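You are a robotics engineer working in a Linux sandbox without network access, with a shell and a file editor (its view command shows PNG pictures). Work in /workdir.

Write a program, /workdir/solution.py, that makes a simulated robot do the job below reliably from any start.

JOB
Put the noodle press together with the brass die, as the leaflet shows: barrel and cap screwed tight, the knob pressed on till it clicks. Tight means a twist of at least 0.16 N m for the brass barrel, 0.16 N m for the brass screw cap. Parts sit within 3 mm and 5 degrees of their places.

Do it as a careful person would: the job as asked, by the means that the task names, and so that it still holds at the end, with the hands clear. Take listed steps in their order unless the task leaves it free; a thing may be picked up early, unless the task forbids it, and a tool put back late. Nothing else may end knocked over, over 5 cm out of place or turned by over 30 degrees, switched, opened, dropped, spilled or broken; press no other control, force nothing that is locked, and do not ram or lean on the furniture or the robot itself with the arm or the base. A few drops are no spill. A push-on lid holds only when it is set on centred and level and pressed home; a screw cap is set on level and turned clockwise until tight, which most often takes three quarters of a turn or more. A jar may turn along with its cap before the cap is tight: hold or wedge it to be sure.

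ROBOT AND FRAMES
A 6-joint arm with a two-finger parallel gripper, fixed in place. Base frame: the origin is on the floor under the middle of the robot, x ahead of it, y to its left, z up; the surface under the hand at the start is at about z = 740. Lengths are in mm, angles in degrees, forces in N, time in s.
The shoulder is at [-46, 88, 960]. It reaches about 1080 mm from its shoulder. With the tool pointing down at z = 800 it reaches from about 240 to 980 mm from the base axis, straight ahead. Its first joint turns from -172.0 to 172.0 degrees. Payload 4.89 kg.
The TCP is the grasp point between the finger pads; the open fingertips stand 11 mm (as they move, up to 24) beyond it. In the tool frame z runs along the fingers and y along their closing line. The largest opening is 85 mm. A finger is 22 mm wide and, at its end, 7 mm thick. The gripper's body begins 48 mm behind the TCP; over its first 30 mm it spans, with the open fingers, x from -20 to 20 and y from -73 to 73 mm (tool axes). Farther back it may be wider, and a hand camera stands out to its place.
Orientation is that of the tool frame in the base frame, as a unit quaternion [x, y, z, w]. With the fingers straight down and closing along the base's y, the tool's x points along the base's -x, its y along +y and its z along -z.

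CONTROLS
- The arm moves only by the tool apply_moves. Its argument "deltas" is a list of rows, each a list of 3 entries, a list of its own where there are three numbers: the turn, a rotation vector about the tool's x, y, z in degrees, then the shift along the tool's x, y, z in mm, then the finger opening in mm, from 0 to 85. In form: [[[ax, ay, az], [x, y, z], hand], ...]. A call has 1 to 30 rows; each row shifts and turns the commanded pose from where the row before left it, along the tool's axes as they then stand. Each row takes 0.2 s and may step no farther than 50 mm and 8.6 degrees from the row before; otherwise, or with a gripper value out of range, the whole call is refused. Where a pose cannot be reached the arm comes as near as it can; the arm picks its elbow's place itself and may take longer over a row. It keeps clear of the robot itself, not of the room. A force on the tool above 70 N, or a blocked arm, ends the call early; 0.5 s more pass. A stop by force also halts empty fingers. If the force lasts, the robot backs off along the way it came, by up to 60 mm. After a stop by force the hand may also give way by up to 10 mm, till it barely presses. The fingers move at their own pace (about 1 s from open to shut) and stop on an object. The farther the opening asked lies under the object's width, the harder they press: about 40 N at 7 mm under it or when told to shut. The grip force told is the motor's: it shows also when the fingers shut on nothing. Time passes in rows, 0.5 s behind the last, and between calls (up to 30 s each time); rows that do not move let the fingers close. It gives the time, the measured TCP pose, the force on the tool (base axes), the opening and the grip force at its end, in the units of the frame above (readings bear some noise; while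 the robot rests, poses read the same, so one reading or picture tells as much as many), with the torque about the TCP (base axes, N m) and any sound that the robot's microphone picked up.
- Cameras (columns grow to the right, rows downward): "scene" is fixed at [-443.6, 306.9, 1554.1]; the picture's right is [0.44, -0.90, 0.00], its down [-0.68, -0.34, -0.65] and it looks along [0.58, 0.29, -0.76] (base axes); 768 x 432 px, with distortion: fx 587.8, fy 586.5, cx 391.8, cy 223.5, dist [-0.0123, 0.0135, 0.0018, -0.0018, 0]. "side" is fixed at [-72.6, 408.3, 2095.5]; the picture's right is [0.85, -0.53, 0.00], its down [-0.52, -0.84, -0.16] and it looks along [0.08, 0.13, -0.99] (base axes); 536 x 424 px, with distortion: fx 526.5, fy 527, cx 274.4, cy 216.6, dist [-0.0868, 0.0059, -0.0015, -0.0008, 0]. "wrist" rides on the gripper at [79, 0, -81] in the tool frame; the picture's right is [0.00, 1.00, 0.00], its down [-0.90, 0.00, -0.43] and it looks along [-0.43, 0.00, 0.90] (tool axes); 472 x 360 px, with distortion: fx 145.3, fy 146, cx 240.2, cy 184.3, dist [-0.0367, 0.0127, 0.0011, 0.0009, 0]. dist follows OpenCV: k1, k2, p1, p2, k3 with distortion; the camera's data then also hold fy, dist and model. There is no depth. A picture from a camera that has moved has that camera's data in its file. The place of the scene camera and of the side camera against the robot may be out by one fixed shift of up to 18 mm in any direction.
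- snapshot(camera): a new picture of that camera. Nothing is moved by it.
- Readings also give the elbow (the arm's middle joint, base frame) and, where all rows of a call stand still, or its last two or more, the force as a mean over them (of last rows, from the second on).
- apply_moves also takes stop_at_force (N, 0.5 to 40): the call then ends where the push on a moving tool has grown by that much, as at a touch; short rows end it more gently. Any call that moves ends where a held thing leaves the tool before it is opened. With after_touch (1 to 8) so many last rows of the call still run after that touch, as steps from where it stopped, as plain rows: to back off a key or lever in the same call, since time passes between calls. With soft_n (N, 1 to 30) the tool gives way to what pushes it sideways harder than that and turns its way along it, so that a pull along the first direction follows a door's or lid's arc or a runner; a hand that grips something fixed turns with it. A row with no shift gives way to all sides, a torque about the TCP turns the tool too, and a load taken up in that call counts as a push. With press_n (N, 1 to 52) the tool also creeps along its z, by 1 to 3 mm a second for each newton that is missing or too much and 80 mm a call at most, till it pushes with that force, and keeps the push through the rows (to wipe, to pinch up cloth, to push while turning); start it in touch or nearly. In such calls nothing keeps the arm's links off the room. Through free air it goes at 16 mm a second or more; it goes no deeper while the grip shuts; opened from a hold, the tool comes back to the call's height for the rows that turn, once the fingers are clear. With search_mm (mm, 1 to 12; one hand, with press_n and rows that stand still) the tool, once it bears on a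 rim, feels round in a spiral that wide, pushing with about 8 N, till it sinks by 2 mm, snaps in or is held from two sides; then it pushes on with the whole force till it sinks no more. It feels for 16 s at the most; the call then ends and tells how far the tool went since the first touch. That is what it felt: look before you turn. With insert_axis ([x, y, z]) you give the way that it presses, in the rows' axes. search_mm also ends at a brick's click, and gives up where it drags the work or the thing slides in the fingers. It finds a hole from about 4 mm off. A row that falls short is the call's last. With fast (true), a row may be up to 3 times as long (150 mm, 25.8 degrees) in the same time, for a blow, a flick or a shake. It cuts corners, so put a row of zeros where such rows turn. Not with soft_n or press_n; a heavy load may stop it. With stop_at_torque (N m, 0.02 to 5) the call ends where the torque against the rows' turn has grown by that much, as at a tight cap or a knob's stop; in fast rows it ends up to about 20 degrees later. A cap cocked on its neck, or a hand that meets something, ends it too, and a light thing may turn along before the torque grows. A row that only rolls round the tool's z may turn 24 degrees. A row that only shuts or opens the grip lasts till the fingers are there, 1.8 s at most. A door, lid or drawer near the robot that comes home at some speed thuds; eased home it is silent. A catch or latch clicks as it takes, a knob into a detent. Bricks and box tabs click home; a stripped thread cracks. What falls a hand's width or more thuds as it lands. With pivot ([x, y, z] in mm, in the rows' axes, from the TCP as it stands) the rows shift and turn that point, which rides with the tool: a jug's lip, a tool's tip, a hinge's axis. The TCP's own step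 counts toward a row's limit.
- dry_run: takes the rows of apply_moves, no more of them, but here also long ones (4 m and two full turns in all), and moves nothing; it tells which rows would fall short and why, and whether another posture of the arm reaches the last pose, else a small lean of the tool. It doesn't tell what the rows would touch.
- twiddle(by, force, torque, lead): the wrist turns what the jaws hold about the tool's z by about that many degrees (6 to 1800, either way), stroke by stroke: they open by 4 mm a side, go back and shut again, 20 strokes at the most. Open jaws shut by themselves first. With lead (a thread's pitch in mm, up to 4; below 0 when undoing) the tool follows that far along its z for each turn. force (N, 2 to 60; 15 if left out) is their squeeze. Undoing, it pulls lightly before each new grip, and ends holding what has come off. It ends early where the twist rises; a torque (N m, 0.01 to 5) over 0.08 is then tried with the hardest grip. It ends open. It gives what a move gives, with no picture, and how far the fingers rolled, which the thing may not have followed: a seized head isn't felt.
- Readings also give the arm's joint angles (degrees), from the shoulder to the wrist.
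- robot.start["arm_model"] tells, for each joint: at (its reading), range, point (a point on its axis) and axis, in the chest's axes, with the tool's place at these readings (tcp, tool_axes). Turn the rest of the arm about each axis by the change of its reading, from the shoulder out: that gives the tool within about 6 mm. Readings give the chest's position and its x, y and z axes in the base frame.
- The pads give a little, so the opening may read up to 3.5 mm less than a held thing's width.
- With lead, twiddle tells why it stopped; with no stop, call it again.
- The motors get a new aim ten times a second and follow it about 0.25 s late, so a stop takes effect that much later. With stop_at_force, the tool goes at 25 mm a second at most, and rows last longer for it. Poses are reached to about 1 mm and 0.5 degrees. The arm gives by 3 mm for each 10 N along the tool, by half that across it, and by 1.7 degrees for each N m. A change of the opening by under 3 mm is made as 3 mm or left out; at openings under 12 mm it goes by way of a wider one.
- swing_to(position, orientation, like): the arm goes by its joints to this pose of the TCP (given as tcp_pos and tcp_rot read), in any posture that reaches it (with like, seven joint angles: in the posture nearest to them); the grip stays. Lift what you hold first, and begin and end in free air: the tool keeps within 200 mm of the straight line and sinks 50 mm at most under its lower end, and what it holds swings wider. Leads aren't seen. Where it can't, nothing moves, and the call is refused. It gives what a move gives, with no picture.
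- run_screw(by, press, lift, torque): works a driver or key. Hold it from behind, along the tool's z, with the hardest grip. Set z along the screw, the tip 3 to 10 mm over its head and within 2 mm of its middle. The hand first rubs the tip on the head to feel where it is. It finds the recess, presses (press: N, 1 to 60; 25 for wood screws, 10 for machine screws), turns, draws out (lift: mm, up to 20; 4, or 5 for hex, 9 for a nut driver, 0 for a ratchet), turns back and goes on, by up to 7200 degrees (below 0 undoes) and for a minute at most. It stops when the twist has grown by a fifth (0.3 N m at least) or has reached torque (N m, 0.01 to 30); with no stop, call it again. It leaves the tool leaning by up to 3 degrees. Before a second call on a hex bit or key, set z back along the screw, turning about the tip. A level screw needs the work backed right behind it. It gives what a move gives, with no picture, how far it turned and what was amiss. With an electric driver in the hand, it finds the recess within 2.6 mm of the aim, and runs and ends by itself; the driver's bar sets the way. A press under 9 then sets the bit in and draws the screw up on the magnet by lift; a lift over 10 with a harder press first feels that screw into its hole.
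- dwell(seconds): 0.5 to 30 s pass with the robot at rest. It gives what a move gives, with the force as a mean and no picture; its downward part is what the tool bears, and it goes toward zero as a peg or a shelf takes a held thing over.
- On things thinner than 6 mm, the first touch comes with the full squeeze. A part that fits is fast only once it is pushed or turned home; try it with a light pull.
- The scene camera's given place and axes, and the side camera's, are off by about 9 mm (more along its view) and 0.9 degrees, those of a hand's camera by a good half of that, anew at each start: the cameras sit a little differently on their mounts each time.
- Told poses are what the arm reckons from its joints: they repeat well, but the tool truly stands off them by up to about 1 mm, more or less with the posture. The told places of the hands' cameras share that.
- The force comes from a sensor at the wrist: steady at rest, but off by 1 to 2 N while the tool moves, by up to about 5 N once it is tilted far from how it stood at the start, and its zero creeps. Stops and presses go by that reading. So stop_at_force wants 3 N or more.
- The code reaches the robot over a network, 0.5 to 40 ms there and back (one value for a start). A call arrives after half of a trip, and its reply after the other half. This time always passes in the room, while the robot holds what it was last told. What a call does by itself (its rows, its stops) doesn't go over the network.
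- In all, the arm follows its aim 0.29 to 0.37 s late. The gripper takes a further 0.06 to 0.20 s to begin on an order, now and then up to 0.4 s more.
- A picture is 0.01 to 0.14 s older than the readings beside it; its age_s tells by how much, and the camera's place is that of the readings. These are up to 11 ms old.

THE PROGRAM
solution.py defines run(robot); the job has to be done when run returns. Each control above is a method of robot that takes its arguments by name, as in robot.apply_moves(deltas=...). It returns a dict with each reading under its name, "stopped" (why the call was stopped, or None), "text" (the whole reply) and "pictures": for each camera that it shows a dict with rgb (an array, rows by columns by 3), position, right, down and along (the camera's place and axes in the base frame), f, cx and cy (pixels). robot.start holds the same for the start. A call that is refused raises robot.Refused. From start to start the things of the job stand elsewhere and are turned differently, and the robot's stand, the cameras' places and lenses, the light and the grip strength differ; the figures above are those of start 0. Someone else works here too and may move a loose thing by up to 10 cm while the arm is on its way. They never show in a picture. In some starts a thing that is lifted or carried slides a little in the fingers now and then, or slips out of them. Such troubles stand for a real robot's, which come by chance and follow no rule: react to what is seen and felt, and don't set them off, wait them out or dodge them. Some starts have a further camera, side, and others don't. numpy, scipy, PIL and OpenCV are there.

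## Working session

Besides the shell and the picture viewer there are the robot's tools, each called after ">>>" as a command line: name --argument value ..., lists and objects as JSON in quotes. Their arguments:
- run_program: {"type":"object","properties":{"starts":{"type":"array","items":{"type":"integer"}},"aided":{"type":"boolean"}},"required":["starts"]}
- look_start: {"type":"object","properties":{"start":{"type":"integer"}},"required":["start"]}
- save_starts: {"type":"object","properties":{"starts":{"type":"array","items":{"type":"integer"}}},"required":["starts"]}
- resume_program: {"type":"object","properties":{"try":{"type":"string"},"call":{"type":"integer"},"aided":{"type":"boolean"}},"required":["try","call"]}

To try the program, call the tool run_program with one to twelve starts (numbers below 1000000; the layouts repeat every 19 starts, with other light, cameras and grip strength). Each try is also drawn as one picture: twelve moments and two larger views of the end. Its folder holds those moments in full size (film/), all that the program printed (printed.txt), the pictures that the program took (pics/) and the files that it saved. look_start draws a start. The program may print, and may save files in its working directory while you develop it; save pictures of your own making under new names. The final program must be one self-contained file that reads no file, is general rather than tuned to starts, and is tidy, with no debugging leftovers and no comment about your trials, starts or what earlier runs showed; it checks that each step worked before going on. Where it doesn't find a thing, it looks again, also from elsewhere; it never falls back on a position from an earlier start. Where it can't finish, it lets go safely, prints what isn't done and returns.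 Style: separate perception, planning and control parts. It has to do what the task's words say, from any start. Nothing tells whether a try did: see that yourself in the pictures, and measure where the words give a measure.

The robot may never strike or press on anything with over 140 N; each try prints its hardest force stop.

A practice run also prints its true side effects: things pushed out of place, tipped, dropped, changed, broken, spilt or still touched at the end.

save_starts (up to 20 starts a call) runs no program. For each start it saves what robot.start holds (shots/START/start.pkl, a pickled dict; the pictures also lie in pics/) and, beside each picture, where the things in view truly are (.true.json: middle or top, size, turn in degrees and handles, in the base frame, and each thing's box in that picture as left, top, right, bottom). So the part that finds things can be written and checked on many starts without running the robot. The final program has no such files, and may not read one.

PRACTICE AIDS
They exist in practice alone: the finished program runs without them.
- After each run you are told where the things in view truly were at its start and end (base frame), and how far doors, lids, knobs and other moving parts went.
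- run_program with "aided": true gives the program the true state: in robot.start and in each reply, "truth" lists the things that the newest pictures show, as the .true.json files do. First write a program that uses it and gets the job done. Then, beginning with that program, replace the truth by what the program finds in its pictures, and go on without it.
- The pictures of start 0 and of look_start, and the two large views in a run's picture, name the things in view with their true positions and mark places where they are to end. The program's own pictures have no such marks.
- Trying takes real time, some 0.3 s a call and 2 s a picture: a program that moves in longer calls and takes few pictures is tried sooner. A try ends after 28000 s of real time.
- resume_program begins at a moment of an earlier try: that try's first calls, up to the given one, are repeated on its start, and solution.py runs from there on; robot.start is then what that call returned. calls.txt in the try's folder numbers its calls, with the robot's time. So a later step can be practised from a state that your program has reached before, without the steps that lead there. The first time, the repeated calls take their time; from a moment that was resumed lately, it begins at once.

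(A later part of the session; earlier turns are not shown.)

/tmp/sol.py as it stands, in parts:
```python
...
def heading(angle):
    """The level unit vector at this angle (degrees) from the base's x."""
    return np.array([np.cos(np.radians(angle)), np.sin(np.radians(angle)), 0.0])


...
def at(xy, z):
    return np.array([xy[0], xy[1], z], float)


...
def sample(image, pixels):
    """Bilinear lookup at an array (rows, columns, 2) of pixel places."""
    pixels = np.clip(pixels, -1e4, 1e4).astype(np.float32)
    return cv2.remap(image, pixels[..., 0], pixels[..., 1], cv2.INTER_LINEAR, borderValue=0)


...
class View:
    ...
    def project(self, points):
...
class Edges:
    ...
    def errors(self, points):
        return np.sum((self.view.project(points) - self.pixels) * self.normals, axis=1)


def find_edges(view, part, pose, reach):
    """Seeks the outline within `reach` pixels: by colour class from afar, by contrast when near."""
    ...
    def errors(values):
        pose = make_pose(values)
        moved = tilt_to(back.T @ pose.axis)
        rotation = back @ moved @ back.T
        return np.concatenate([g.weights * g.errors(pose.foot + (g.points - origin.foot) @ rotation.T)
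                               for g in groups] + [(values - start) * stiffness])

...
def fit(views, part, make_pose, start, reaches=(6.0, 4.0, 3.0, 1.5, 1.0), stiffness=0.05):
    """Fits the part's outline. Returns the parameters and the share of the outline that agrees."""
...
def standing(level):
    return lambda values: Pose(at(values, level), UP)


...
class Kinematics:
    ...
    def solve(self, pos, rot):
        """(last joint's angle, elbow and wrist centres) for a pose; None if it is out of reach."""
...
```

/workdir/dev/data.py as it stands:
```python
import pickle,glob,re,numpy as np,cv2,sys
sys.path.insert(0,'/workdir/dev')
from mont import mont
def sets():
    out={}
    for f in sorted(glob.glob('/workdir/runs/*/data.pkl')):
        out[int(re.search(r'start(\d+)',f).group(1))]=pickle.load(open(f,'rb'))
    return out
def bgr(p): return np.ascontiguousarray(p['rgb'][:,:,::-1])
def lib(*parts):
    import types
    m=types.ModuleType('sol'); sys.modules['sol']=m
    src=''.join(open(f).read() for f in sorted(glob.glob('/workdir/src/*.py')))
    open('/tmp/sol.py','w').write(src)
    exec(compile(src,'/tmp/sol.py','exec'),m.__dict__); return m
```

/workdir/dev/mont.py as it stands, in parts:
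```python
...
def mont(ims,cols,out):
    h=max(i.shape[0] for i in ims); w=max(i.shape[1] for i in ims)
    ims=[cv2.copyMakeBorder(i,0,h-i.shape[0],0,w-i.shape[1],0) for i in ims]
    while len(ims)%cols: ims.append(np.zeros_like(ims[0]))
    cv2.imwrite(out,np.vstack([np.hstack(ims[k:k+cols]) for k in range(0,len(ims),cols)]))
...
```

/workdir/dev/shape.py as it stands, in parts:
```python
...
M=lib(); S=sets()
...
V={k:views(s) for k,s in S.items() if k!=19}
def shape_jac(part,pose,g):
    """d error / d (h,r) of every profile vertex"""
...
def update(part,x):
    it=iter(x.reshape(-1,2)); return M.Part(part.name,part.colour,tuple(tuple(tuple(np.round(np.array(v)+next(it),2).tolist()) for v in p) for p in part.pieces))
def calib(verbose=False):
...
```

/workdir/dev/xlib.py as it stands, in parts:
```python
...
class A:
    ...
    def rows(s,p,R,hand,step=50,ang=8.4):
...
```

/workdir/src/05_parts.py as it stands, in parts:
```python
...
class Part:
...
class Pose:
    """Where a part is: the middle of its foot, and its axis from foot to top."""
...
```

View /workdir/v/p_BARREL.png

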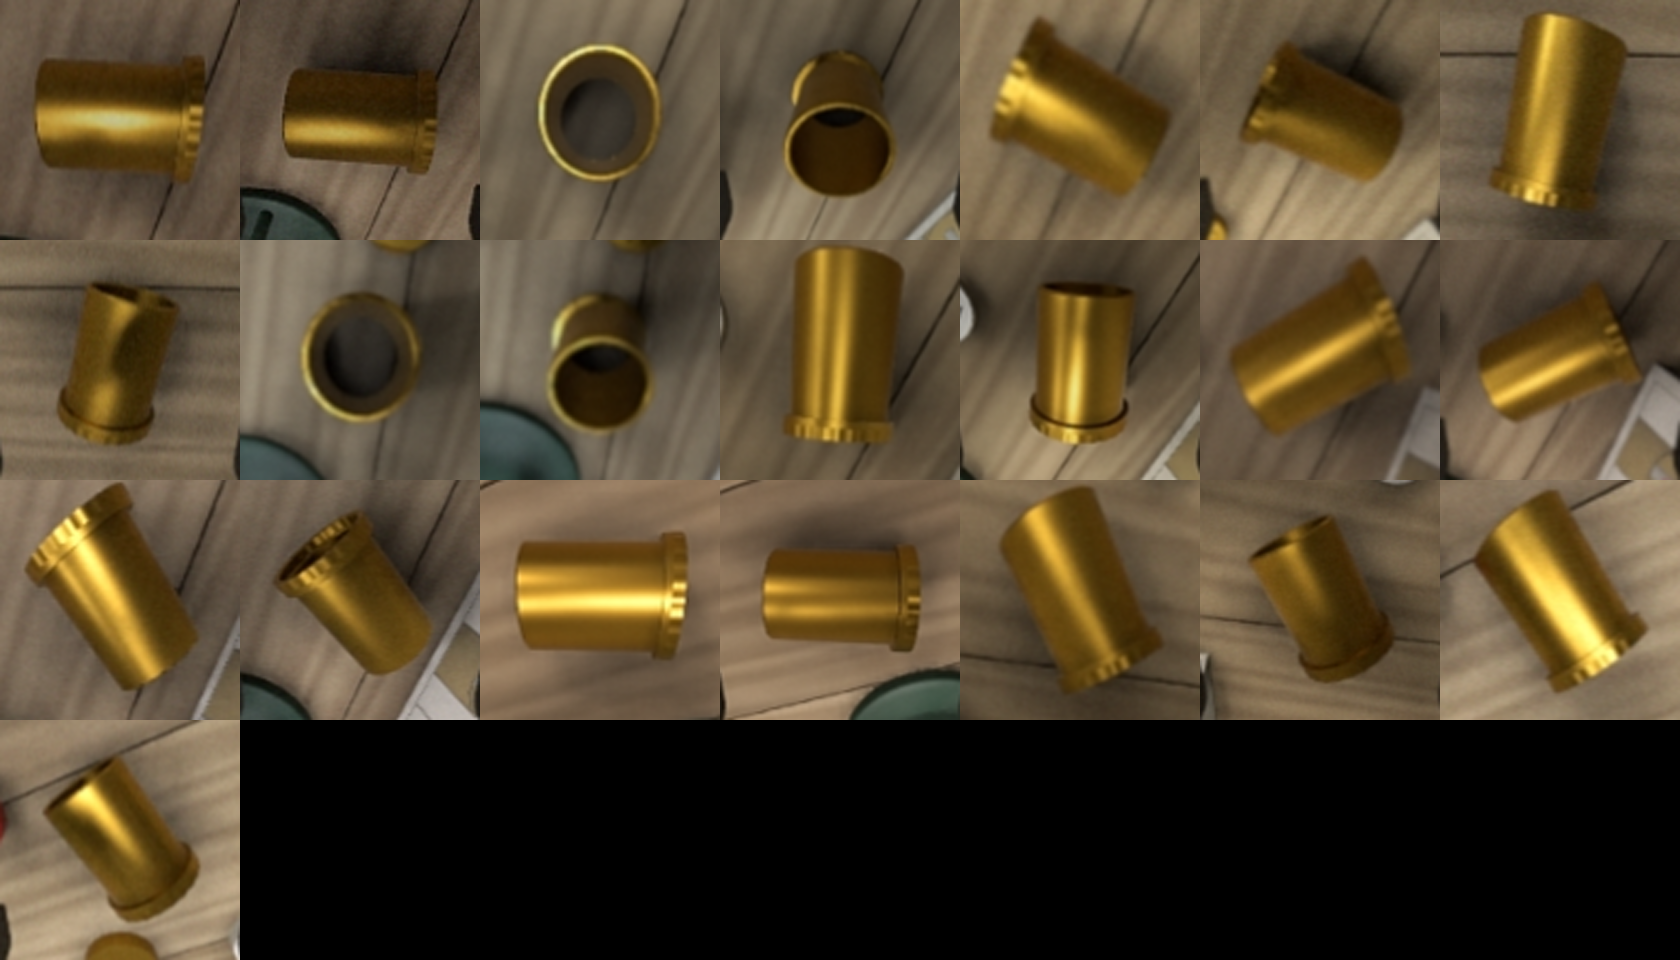

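View /workdir/v/p_PLUNGER.png

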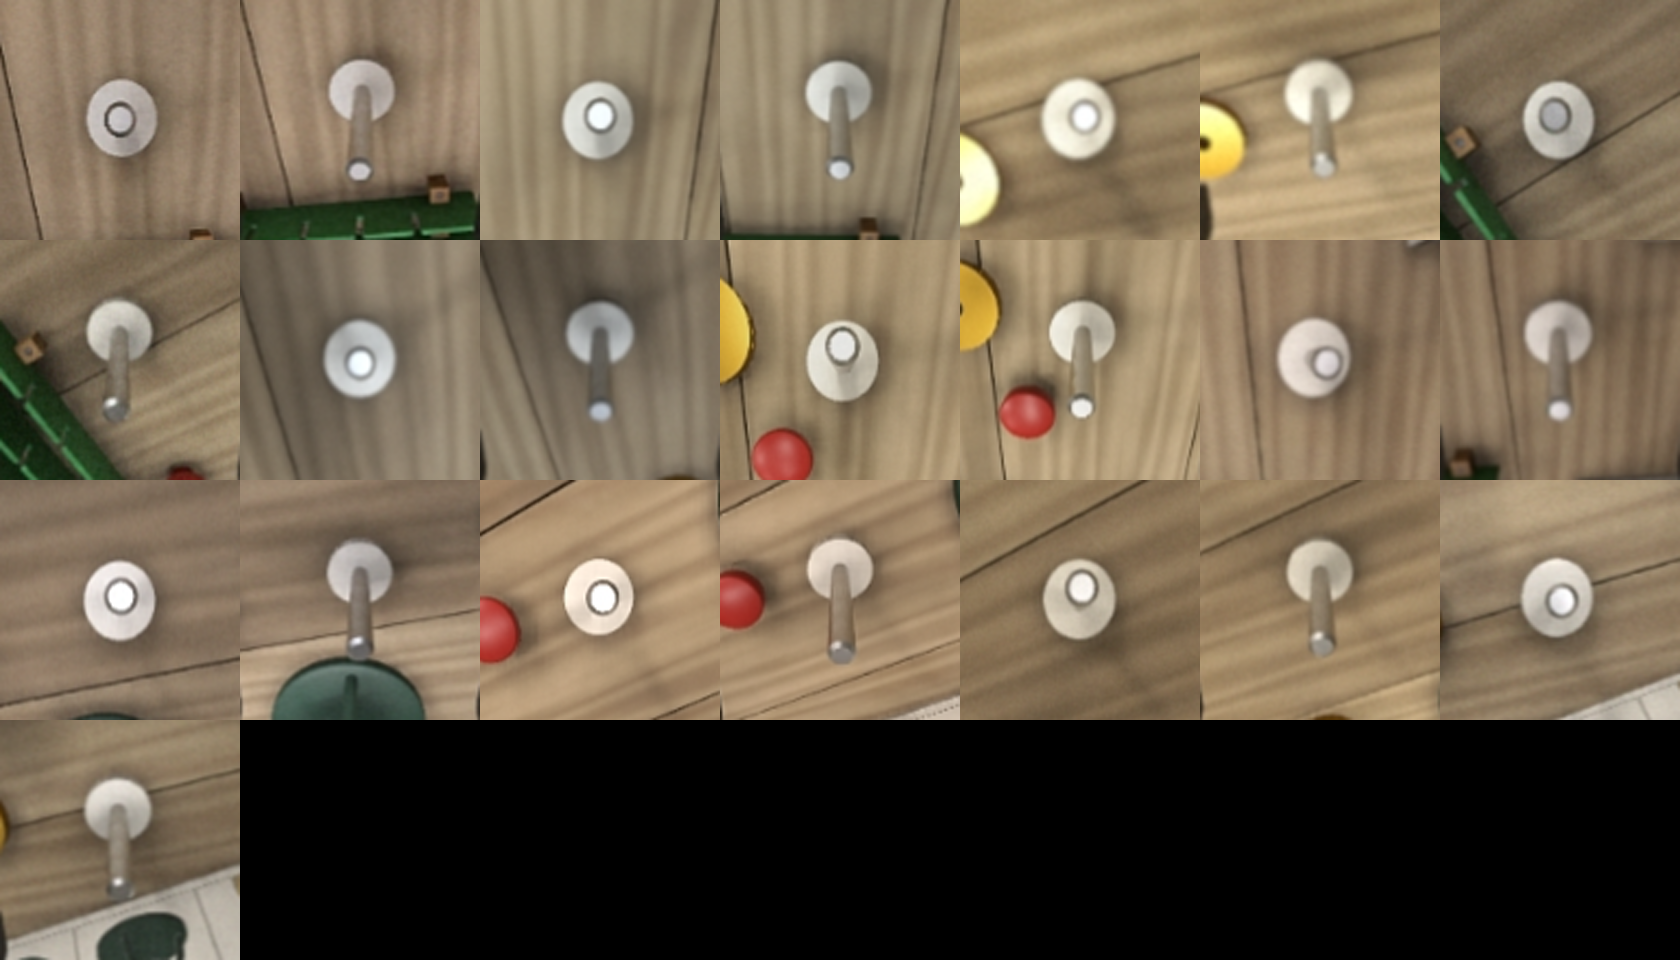

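View /workdir/v/p_KNOB.png

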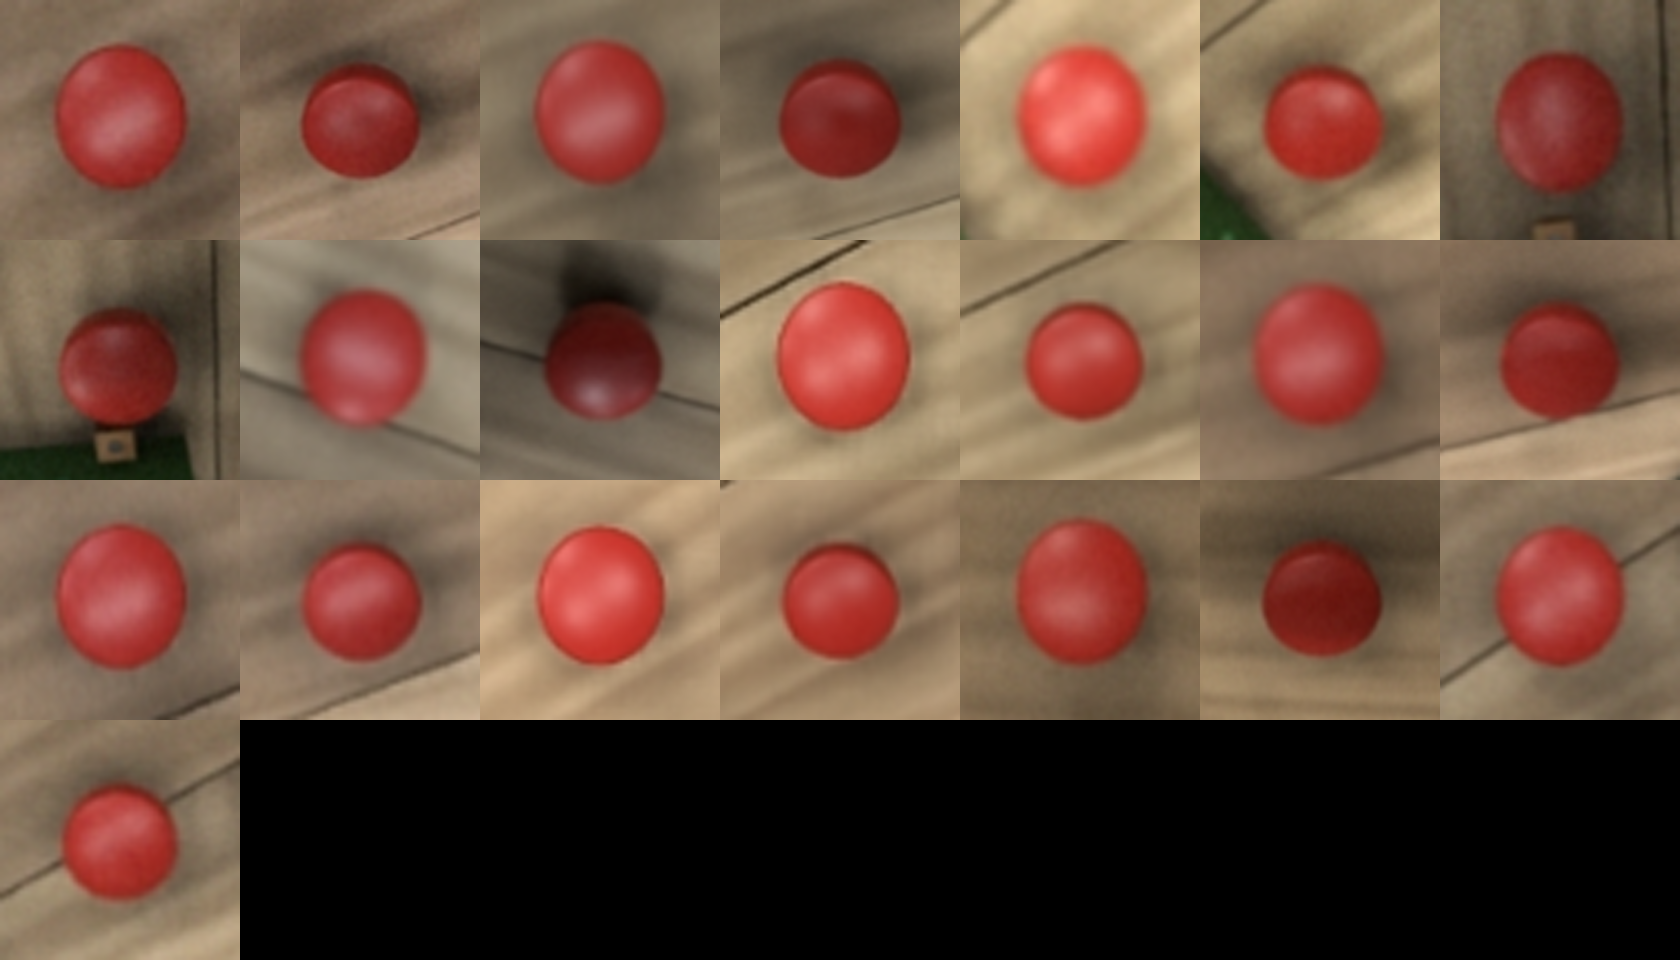

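View /workdir/v/p_CAP.png

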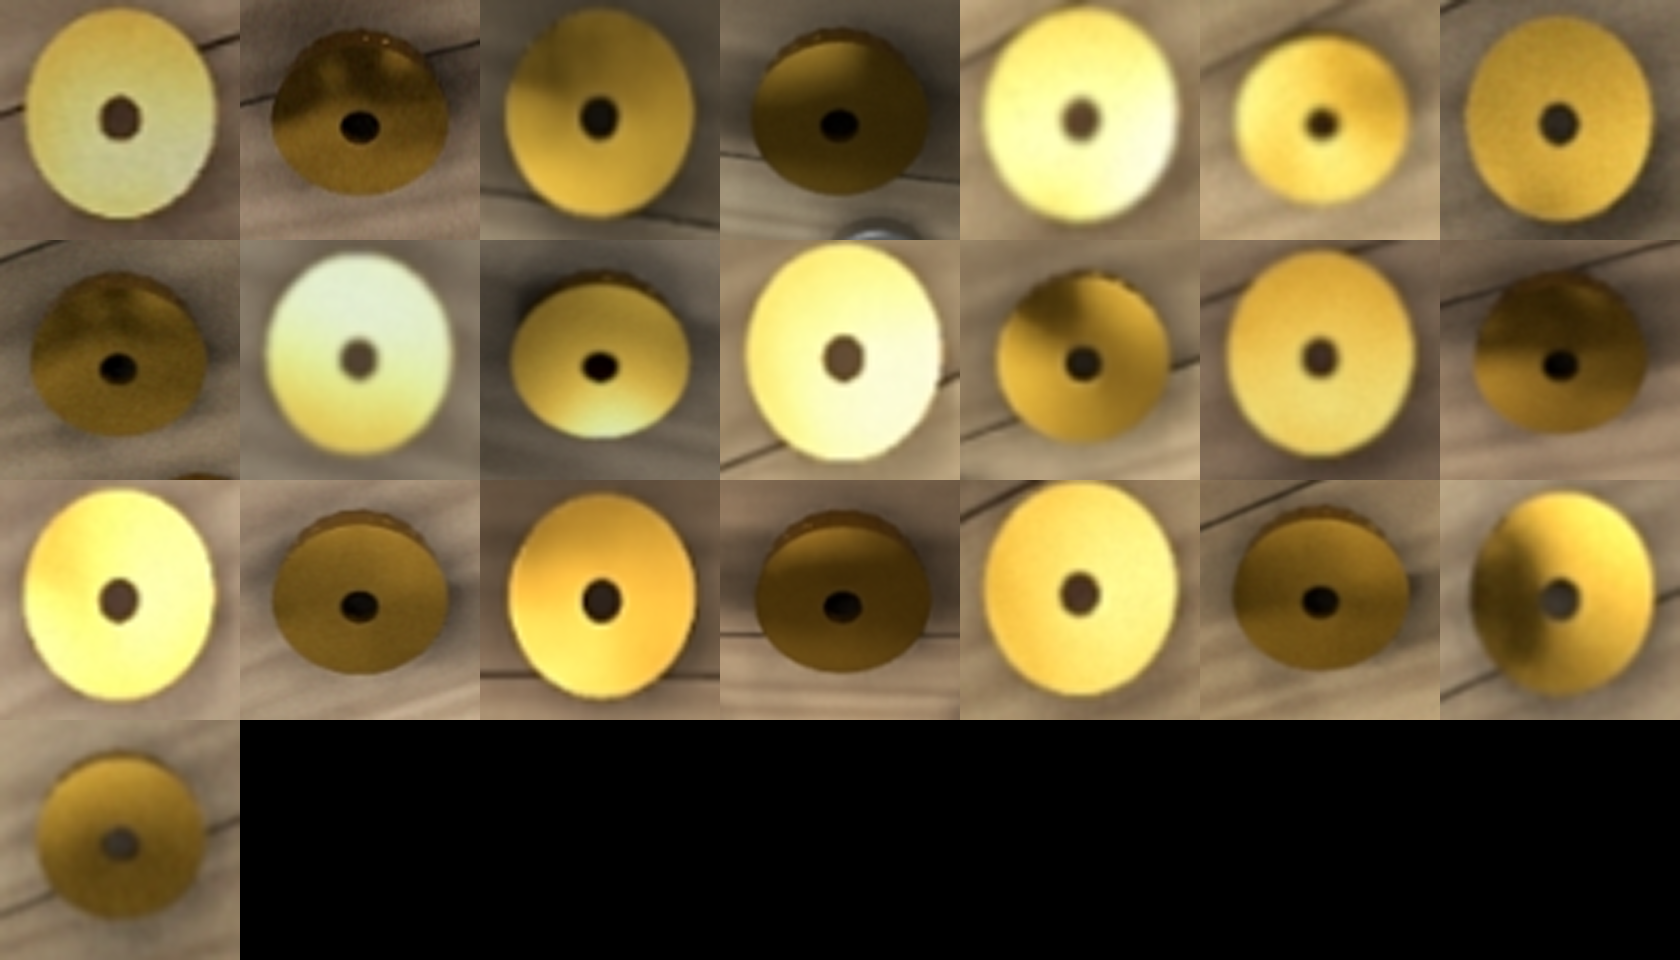

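View /workdir/v/p_DIE.png

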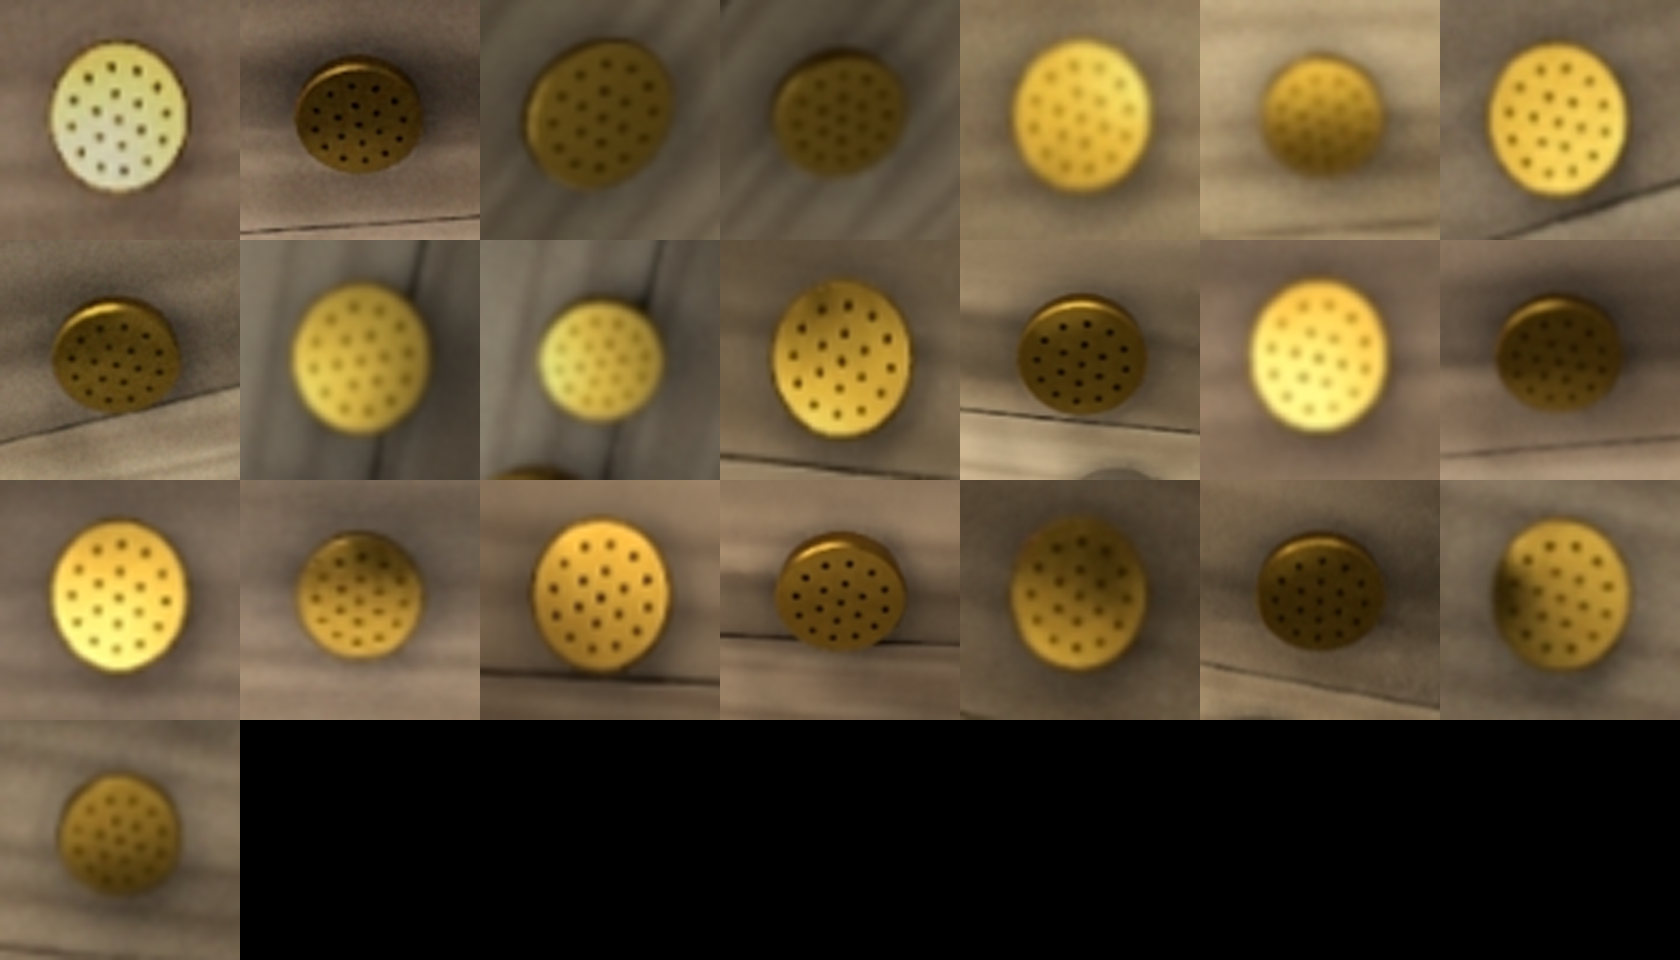

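```bash
cd /workdir; cat > dev/shape2.py <<'E'
from shape import *
R=calib(False)
names={'brass noodle die':'DIE','brass barrel':'BARREL','plunger':'PLUNGER','brass screw cap':'CAP','red knob':'KNOB'}
M.DIE=M.Part('d','brass',(((0,22),(8,22),(10,20.5)),))
M.BARREL=M.Part('b','brass',(((0,29),(7,29)),((7,26),(75,26))))
M.PLUNGER=M.Part('p','white',(((0,22),(7,22)),))
M.KNOB=M.Part('k','red',(((0,12),(10,12)),((12,19),(18,20),(24,18.5),(30,8))))
def lying(v):
    a=M.heading(v[2])*np.cos(np.radians(2.5))-M.UP*np.sin(np.radians(2.5))
    return M.Pose(M.at(v,767.7)-37.5*a,a)
for n,(nm,var) in enumerate(names.items()):
  for it in range(4):
    part=getattr(M,var); rows=[]; out=[]
    for k,vs in V.items():
        t=S[k]['D'][6+2*n]['truth'][nm]; c=np.array(t['centre'],float)
        if np.linalg.norm(c-S[k]['D'][7+2*n]['truth'][nm]['centre'])>1: continue
        use=[vs[6+2*n],vs[7+2*n]]
        for i,v in enumerate(vs):
            tt=S[k]['D'][i]['truth'].get(nm)
            if i not in(6+2*n,7+2*n) and nm in S[k]['D'][i]['seen'] and np.linalg.norm(c-tt['centre'])<1 and np.linalg.norm(v.position-c)<330: use.append(v)
        if var=='BARREL' and t['tilt']>45:
            mk=lying; best=max((M.fit(use[:2],part,mk,[c[0],c[1],a]) for a in range(0,360,20)),key=lambda r:r[1]); x0=best[0]
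        else: mk=M.standing(740.); x0=c[:2]
        x,ag=M.fit(use,part,mk,x0,reaches=(1.5,1.5,1)); pose=mk(x)
        x1,ag1=M.fit(use[:1],part,mk,x0+2); x2,ag2=M.fit(use[1:2],part,mk,x0+2)
        out.append((k,len(use),np.round(x[:2]-c[:2],2),round(ag,2),np.round(x1-x,2),round(ag1,2),np.round(x2-x,2),round(ag2,2)))
        blocks=[]
        for v in use:
            g=M.find_edges(v,part,pose,1.5)
            if not len(g.points): continue
            e=g.errors(g.points); N=np.column_stack([(g.errors(g.points+np.eye(3)[a]*.01)-e)/.01 for a in range(2)])
            w=g.weights/np.sqrt(1+(e/.3)**2)
            blocks.append(np.column_stack([e,shape_jac(part,pose,g),N])*w[:,None])
        B=np.vstack(blocks); N=B[:,-2:]; B=B[:,:-2]; rows.append(B-N@np.linalg.lstsq(N,B,rcond=None)[0])
    B=np.vstack(rows); J=B[:,1:]; reg=np.eye(J.shape[1])*2; reg[0,0]=1e4
    x=-np.linalg.solve(J.T@J+reg,J.T@B[:,0]); setattr(M,var,update(part,x)); print(var,getattr(M,var).pieces)
  for o in out: print(*o)
E
cd dev; time python3 shape2.py
```

```text
DIE (((-0.0, 22.03), (7.42, 21.63), (9.26, 20.13)),)
DIE (((-0.0, 22.05), (7.29, 21.4), (8.84, 19.93)),)
DIE (((-0.0, 22.03), (7.1, 21.33), (8.7, 19.73)),)
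DIE (((-0.0, 22.0), (6.95, 21.32), (8.68, 19.55)),)
11 10 [0.35 0.55] 0.91 [ 0.18 -0.24] 1.0 [-0.04 -0.37] 0.87
2 4 [-0.98 -0.14] 0.92 [0.32 0.8 ] 0.98 [0.11 0.56] 0.95
17 7 [-0.78 -0.53] 0.82 [0.05 0.29] 1.0 [0.04 2.02] 0.95
20 13 [0.75 0.45] 0.79 [0.27 0.16] 1.0 [ 0.53 -0.  ] 0.75
22 9 [0.11 0.37] 0.86 [0.26 0.13] 1.0 [1.78 0.56] 1.0
23 7 [-0.5   0.99] 0.86 [-0.11 -0.8 ] 1.0 [-0.29 -0.92] 0.97
27 10 [ 0.26 -0.72] 0.82 [0.08 0.31] 1.0 [0.02 0.54] 0.86
29 12 [0.07 0.07] 0.83 [ 0.15 -0.16] 1.0 [-0.22 -0.66] 1.0
31 8 [-0.64 -0.45] 0.96 [0.09 0.4 ] 1.0 [-0.16 -0.16] 1.0
33 9 [-0.15 -1.09] 0.9 [-0.25 -0.22] 1.0 [-0.44  0.53] 0.86
34 6 [ 0.17 -0.42] 0.95 [-0.08  0.15] 1.0 [-0.46  0.79] 0.83
BARREL (((-0.0, 29.06), (6.98, 28.99)), ((6.99, 25.74), (74.49, 25.77)))
BARREL (((-0.0, 29.08), (7.0, 28.94)), ((6.98, 25.51), (73.97, 25.49)))
BARREL (((-0.0, 29.06), (7.05, 28.91)), ((6.96, 25.32), (73.67, 25.27)))
BARREL (((-0.0, 29.02), (7.14, 28.89)), ((6.95, 25.14), (73.48, 25.12)))
11 8 [ 0.44 -0.49] 0.77 [-0.26  0.11 -0.11] 0.94 [-1.68 -0.16 -0.68] 0.95
2 11 [-0.47 -0.5 ] 0.78 [0.57 0.24] 1.0 [-1.04  0.67] 0.71
17 4 [-0.62  0.31] 0.76 [ 0.32  0.36 -0.6 ] 0.87 [-1.47 -0.07  0.41] 0.92
20 10 [0.81 0.39] 0.7 [-0.41  0.28  0.3 ] 0.89 [-0.35 -1.55 -0.35] 0.75
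22 12 [-0.25 -0.16] 0.85 [0.32 0.55] 1.0 [-0.78 -0.08] 0.78
23 8 [-1.62  0.05] 0.75 [-0.25  0.85  0.31] 0.96 [-1.39  0.13 -0.18] 0.91
27 8 [ 0.56 -1.27] 0.73 [-0.06  0.38 -0.24] 0.86 [-1.   -0.45 -1.23] 0.7
29 8 [ 1.54 -0.09] 0.75 [-0.43  0.46  0.03] 0.96 [-2.15  0.08  0.23] 0.82
31 13 [-0.35 -0.15] 0.64 [ 0.22 -0.15 -0.58] 0.97 [-1.2  -0.65 -0.92] 0.91
33 9 [-0.79 -1.2 ] 0.7 [ 0.37  0.78 -0.17] 0.82 [-0.97 -0.62 -0.49] 0.83
34 12 [-0.15 -1.27] 0.7 [ 0.39  0.09 -0.08] 0.97 [-0.4  -1.05  0.05] 0.93
PLUNGER (((-0.0, 21.76), (7.91, 22.18)),)
PLUNGER (((-0.0, 21.55), (9.21, 22.15)),)
PLUNGER (((-0.0, 21.31), (10.41, 22.06)),)
PLUNGER (((-0.0, 21.06), (10.99, 22.01)),)
11 8 [-0.01  0.65] 0.74 [-0.02 -0.04] 1.0 [ 0.98 -0.25] 0.89
2 8 [-0.14 -0.44] 0.74 [-0.21 -0.24] 1.0 [ 0.53 -0.65] 0.91
17 9 [-0.58 -0.24] 0.8 [0.39 0.06] 1.0 [0.56 1.3 ] 0.93
20 9 [ 1.22 -0.42] 0.62 [-0.12 -0.02] 1.0 [0.27 0.98] 0.91
22 13 [ 0.91 -1.12] 0.59 [-0.15  0.79] 1.0 [1.31 0.64] 0.9
23 10 [-0.98  1.52] 0.77 [-0.07 -0.19] 1.0 [ 1.21 -0.19] 0.91
27 3 [ 0.45 -0.76] 0.83 [-0.15 -0.18] 1.0 [ 1.31 -0.17] 0.9
29 14 [0.04 0.49] 0.7 [ 0.05 -0.16] 1.0 [0.31 0.84] 0.91
31 12 [-0.45  0.21] 0.75 [-0.07 -0.31] 1.0 [1.5  0.55] 0.91
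33 12 [-0.73 -0.45] 0.65 [-0.52 -0.01] 1.0 [0.42 0.69] 0.91
34 12 [ 0.34 -0.08] 0.72 [ 0.36 -0.06] 1.0 [0.54 0.9 ] 0.93
CAP (((-0.0, 29.17), (12.43, 29.16)),)
CAP (((-0.0, 29.32), (11.72, 29.25)),)
CAP (((-0.0, 29.43), (11.44, 29.28)),)
CAP (((-0.0, 29.51), (11.32, 29.29)),)
11 10 [-0.19  0.07] 0.87 [-0.11 -0.08] 1.0 [ 0.02 -0.23] 0.93
2 10 [ 0.33 -0.26] 0.87 [-0.36  0.14] 1.0 [-0.58 -0.25] 0.94
17 10 [0.21 0.37] 0.88 [-0.39 -0.2 ] 1.0 [-0.24  1.01] 1.0
20 12 [0.58 0.8 ] 0.76 [0.05 0.59] 1.0 [ 0.05 -0.36] 0.95
22 8 [ 0.14 -0.21] 0.8 [-0.42  0.41] 1.0 [ 0.22 -0.41] 0.71
23 10 [-1.27  0.83] 0.79 [ 0.12 -0.39] 1.0 [ 0.52 -0.12] 0.95
27 8 [-0.04 -0.01] 0.88 [-0.16 -0.25] 1.0 [-0.14 -0.31] 0.94
29 9 [-0.09  0.13] 0.95 [0.36 0.09] 1.0 [ 0.01 -0.33] 0.93
31 10 [-0.31  0.28] 0.91 [0.34 0.52] 1.0 [-0.6   0.09] 0.95
33 8 [-1.59 -0.5 ] 0.94 [0.24 0.02] 1.0 [-0.21 -0.13] 0.92
34 8 [-0.39 -0.  ] 0.9 [-0.1   0.07] 1.0 [0.65 1.26] 0.95
KNOB (((-0.0, 12.16), (10.0, 12.0)), ((11.52, 19.04), (18.8, 19.95), (23.6, 18.84), (30.0, 8.0)))
KNOB (((-0.0, 12.28), (10.0, 12.0)), ((11.25, 19.07), (19.39, 19.91), (23.4, 19.01), (30.0, 8.0)))
KNOB (((-0.0, 12.35), (10.0, 12.0)), ((11.1, 19.08), (19.81, 19.88), (23.3, 19.09), (30.0, 8.0)))
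KNOB (((-0.0, 12.44), (10.0, 12.0)), ((11.0, 19.08), (20.09, 19.86), (23.24, 19.13), (30.0, 8.0)))
11 10 [-0.12  0.1 ] 0.93 [-0.15  0.03] 1.0 [-0.29 -0.38] 1.0
2 8 [-0.72 -0.56] 0.99 [-0.46 -0.11] 1.0 [-0.42 -0.04] 1.0
17 6 [-0.36  0.6 ] 0.96 [-0.09 -0.56] 1.0 [-0.14  0.24] 1.0
20 5 [ 1.45 -0.47] 0.97 [0.18 0.06] 1.0 [-0.11 -0.21] 1.0
22 7 [0.66 0.46] 0.96 [-0.04 -0.34] 1.0 [ 0.24 -0.22] 1.0
23 10 [-1.1   0.39] 0.92 [0.22 0.15] 1.0 [-0.09  0.16] 1.0
27 9 [ 0.29 -0.4 ] 0.87 [ 0.14 -0.39] 1.0 [-0.19 -0.08] 1.0
29 10 [-0.21  0.4 ] 0.95 [-0.05 -0.32] 1.0 [0.04 0.07] 0.98
31 9 [-0.27 -0.07] 0.88 [-0.06 -0.02] 1.0 [0.03 0.02] 1.0
33 12 [-1.1  -0.45] 0.91 [-0.01 -0.19] 1.0 [-0.15 -0.2 ] 1.0
34 8 [0.32 0.11] 0.94 [-0.44 -0.2 ] 1.0 [-0.03  0.23] 1.0
real	1m7.139s
user	1m5.293s
sys	0m1.215s
```

```bash
cd /workdir; cat > src/05_parts.py <<'E'
# ----------------------------------------------------------------------------
# The parts. Each is a solid of revolution: convex pieces of (height, radius).
# ----------------------------------------------------------------------------

@dataclass(frozen=True)
class Part:
    name: str
    colour: str
    pieces: tuple

    @property
    def height(self):
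        return max(h for piece in self.pieces for h, _ in piece)

    @property
    def radius(self):
        return max(r for piece in self.pieces for _, r in piece)


@dataclass(frozen=True)
class Pose:
    """Where a part is: the middle of its foot, and its axis from foot to top."""
    foot: np.ndarray
    axis: np.ndarray

    def point(self, height):
        return self.foot + height * self.axis


STAND = Part("stand", "green", (((0, 68), (8, 68)), ((65, 44), (73, 44), (75, 42))))
DIE = Part("brass die", "brass", (((0, 22), (7.5, 21.7), (10, 19)),))
BARREL = Part("barrel", "brass", (((0, 29), (7, 29)), ((7, 25.5), (75, 25.5))))
PLUNGER = Part("plunger", "white", (((0, 22), (10, 22)), ((10, 6), (108, 6))))
CAP = Part("cap", "brass", (((0, 29), (12.5, 29), (14, 28)),))
KNOB = Part("knob", "red", (((0, 12), (10, 12)), ((11, 19), (20, 20), (23, 19), (30, 8))))
NECK_HEIGHT, NECK_RADIUS = 83.0, 23.6


E
cat > dev/mos.py <<'E'
from shape import *
R=calib(False)
ims=[]
for k in list(V)[:12]:
    c=R[k][1].foot; g=np.arange(-480,480,4.); G=np.dstack(np.meshgrid(c[0]+g,c[1]-g)+(np.full((240,240),740.),))
    rgb=np.zeros((240,240,3),np.float32); q=np.zeros((240,240)); wood=np.zeros((240,240))
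    for v in V[k][:6]:
        px=v.project(G); d=v.position-G; st=d[...,2]/np.linalg.norm(d,axis=2)
        ok=(M.sample(v.clear,px)>.5)&(st>q)
        rgb[ok]=M.sample(v.rgb,px)[ok]; wood[ok]=M.sample(v.classes['wood'],px)[ok]; q[ok]=st[ok]
    ims+= [rgb[:,:,::-1].astype(np.uint8), cv2.cvtColor((wood*255).astype(np.uint8),cv2.COLOR_GRAY2BGR)]
mont(ims,8,'/workdir/v/mos.png')
E
cd dev; python3 mos.py
```

```text
(no output)
```

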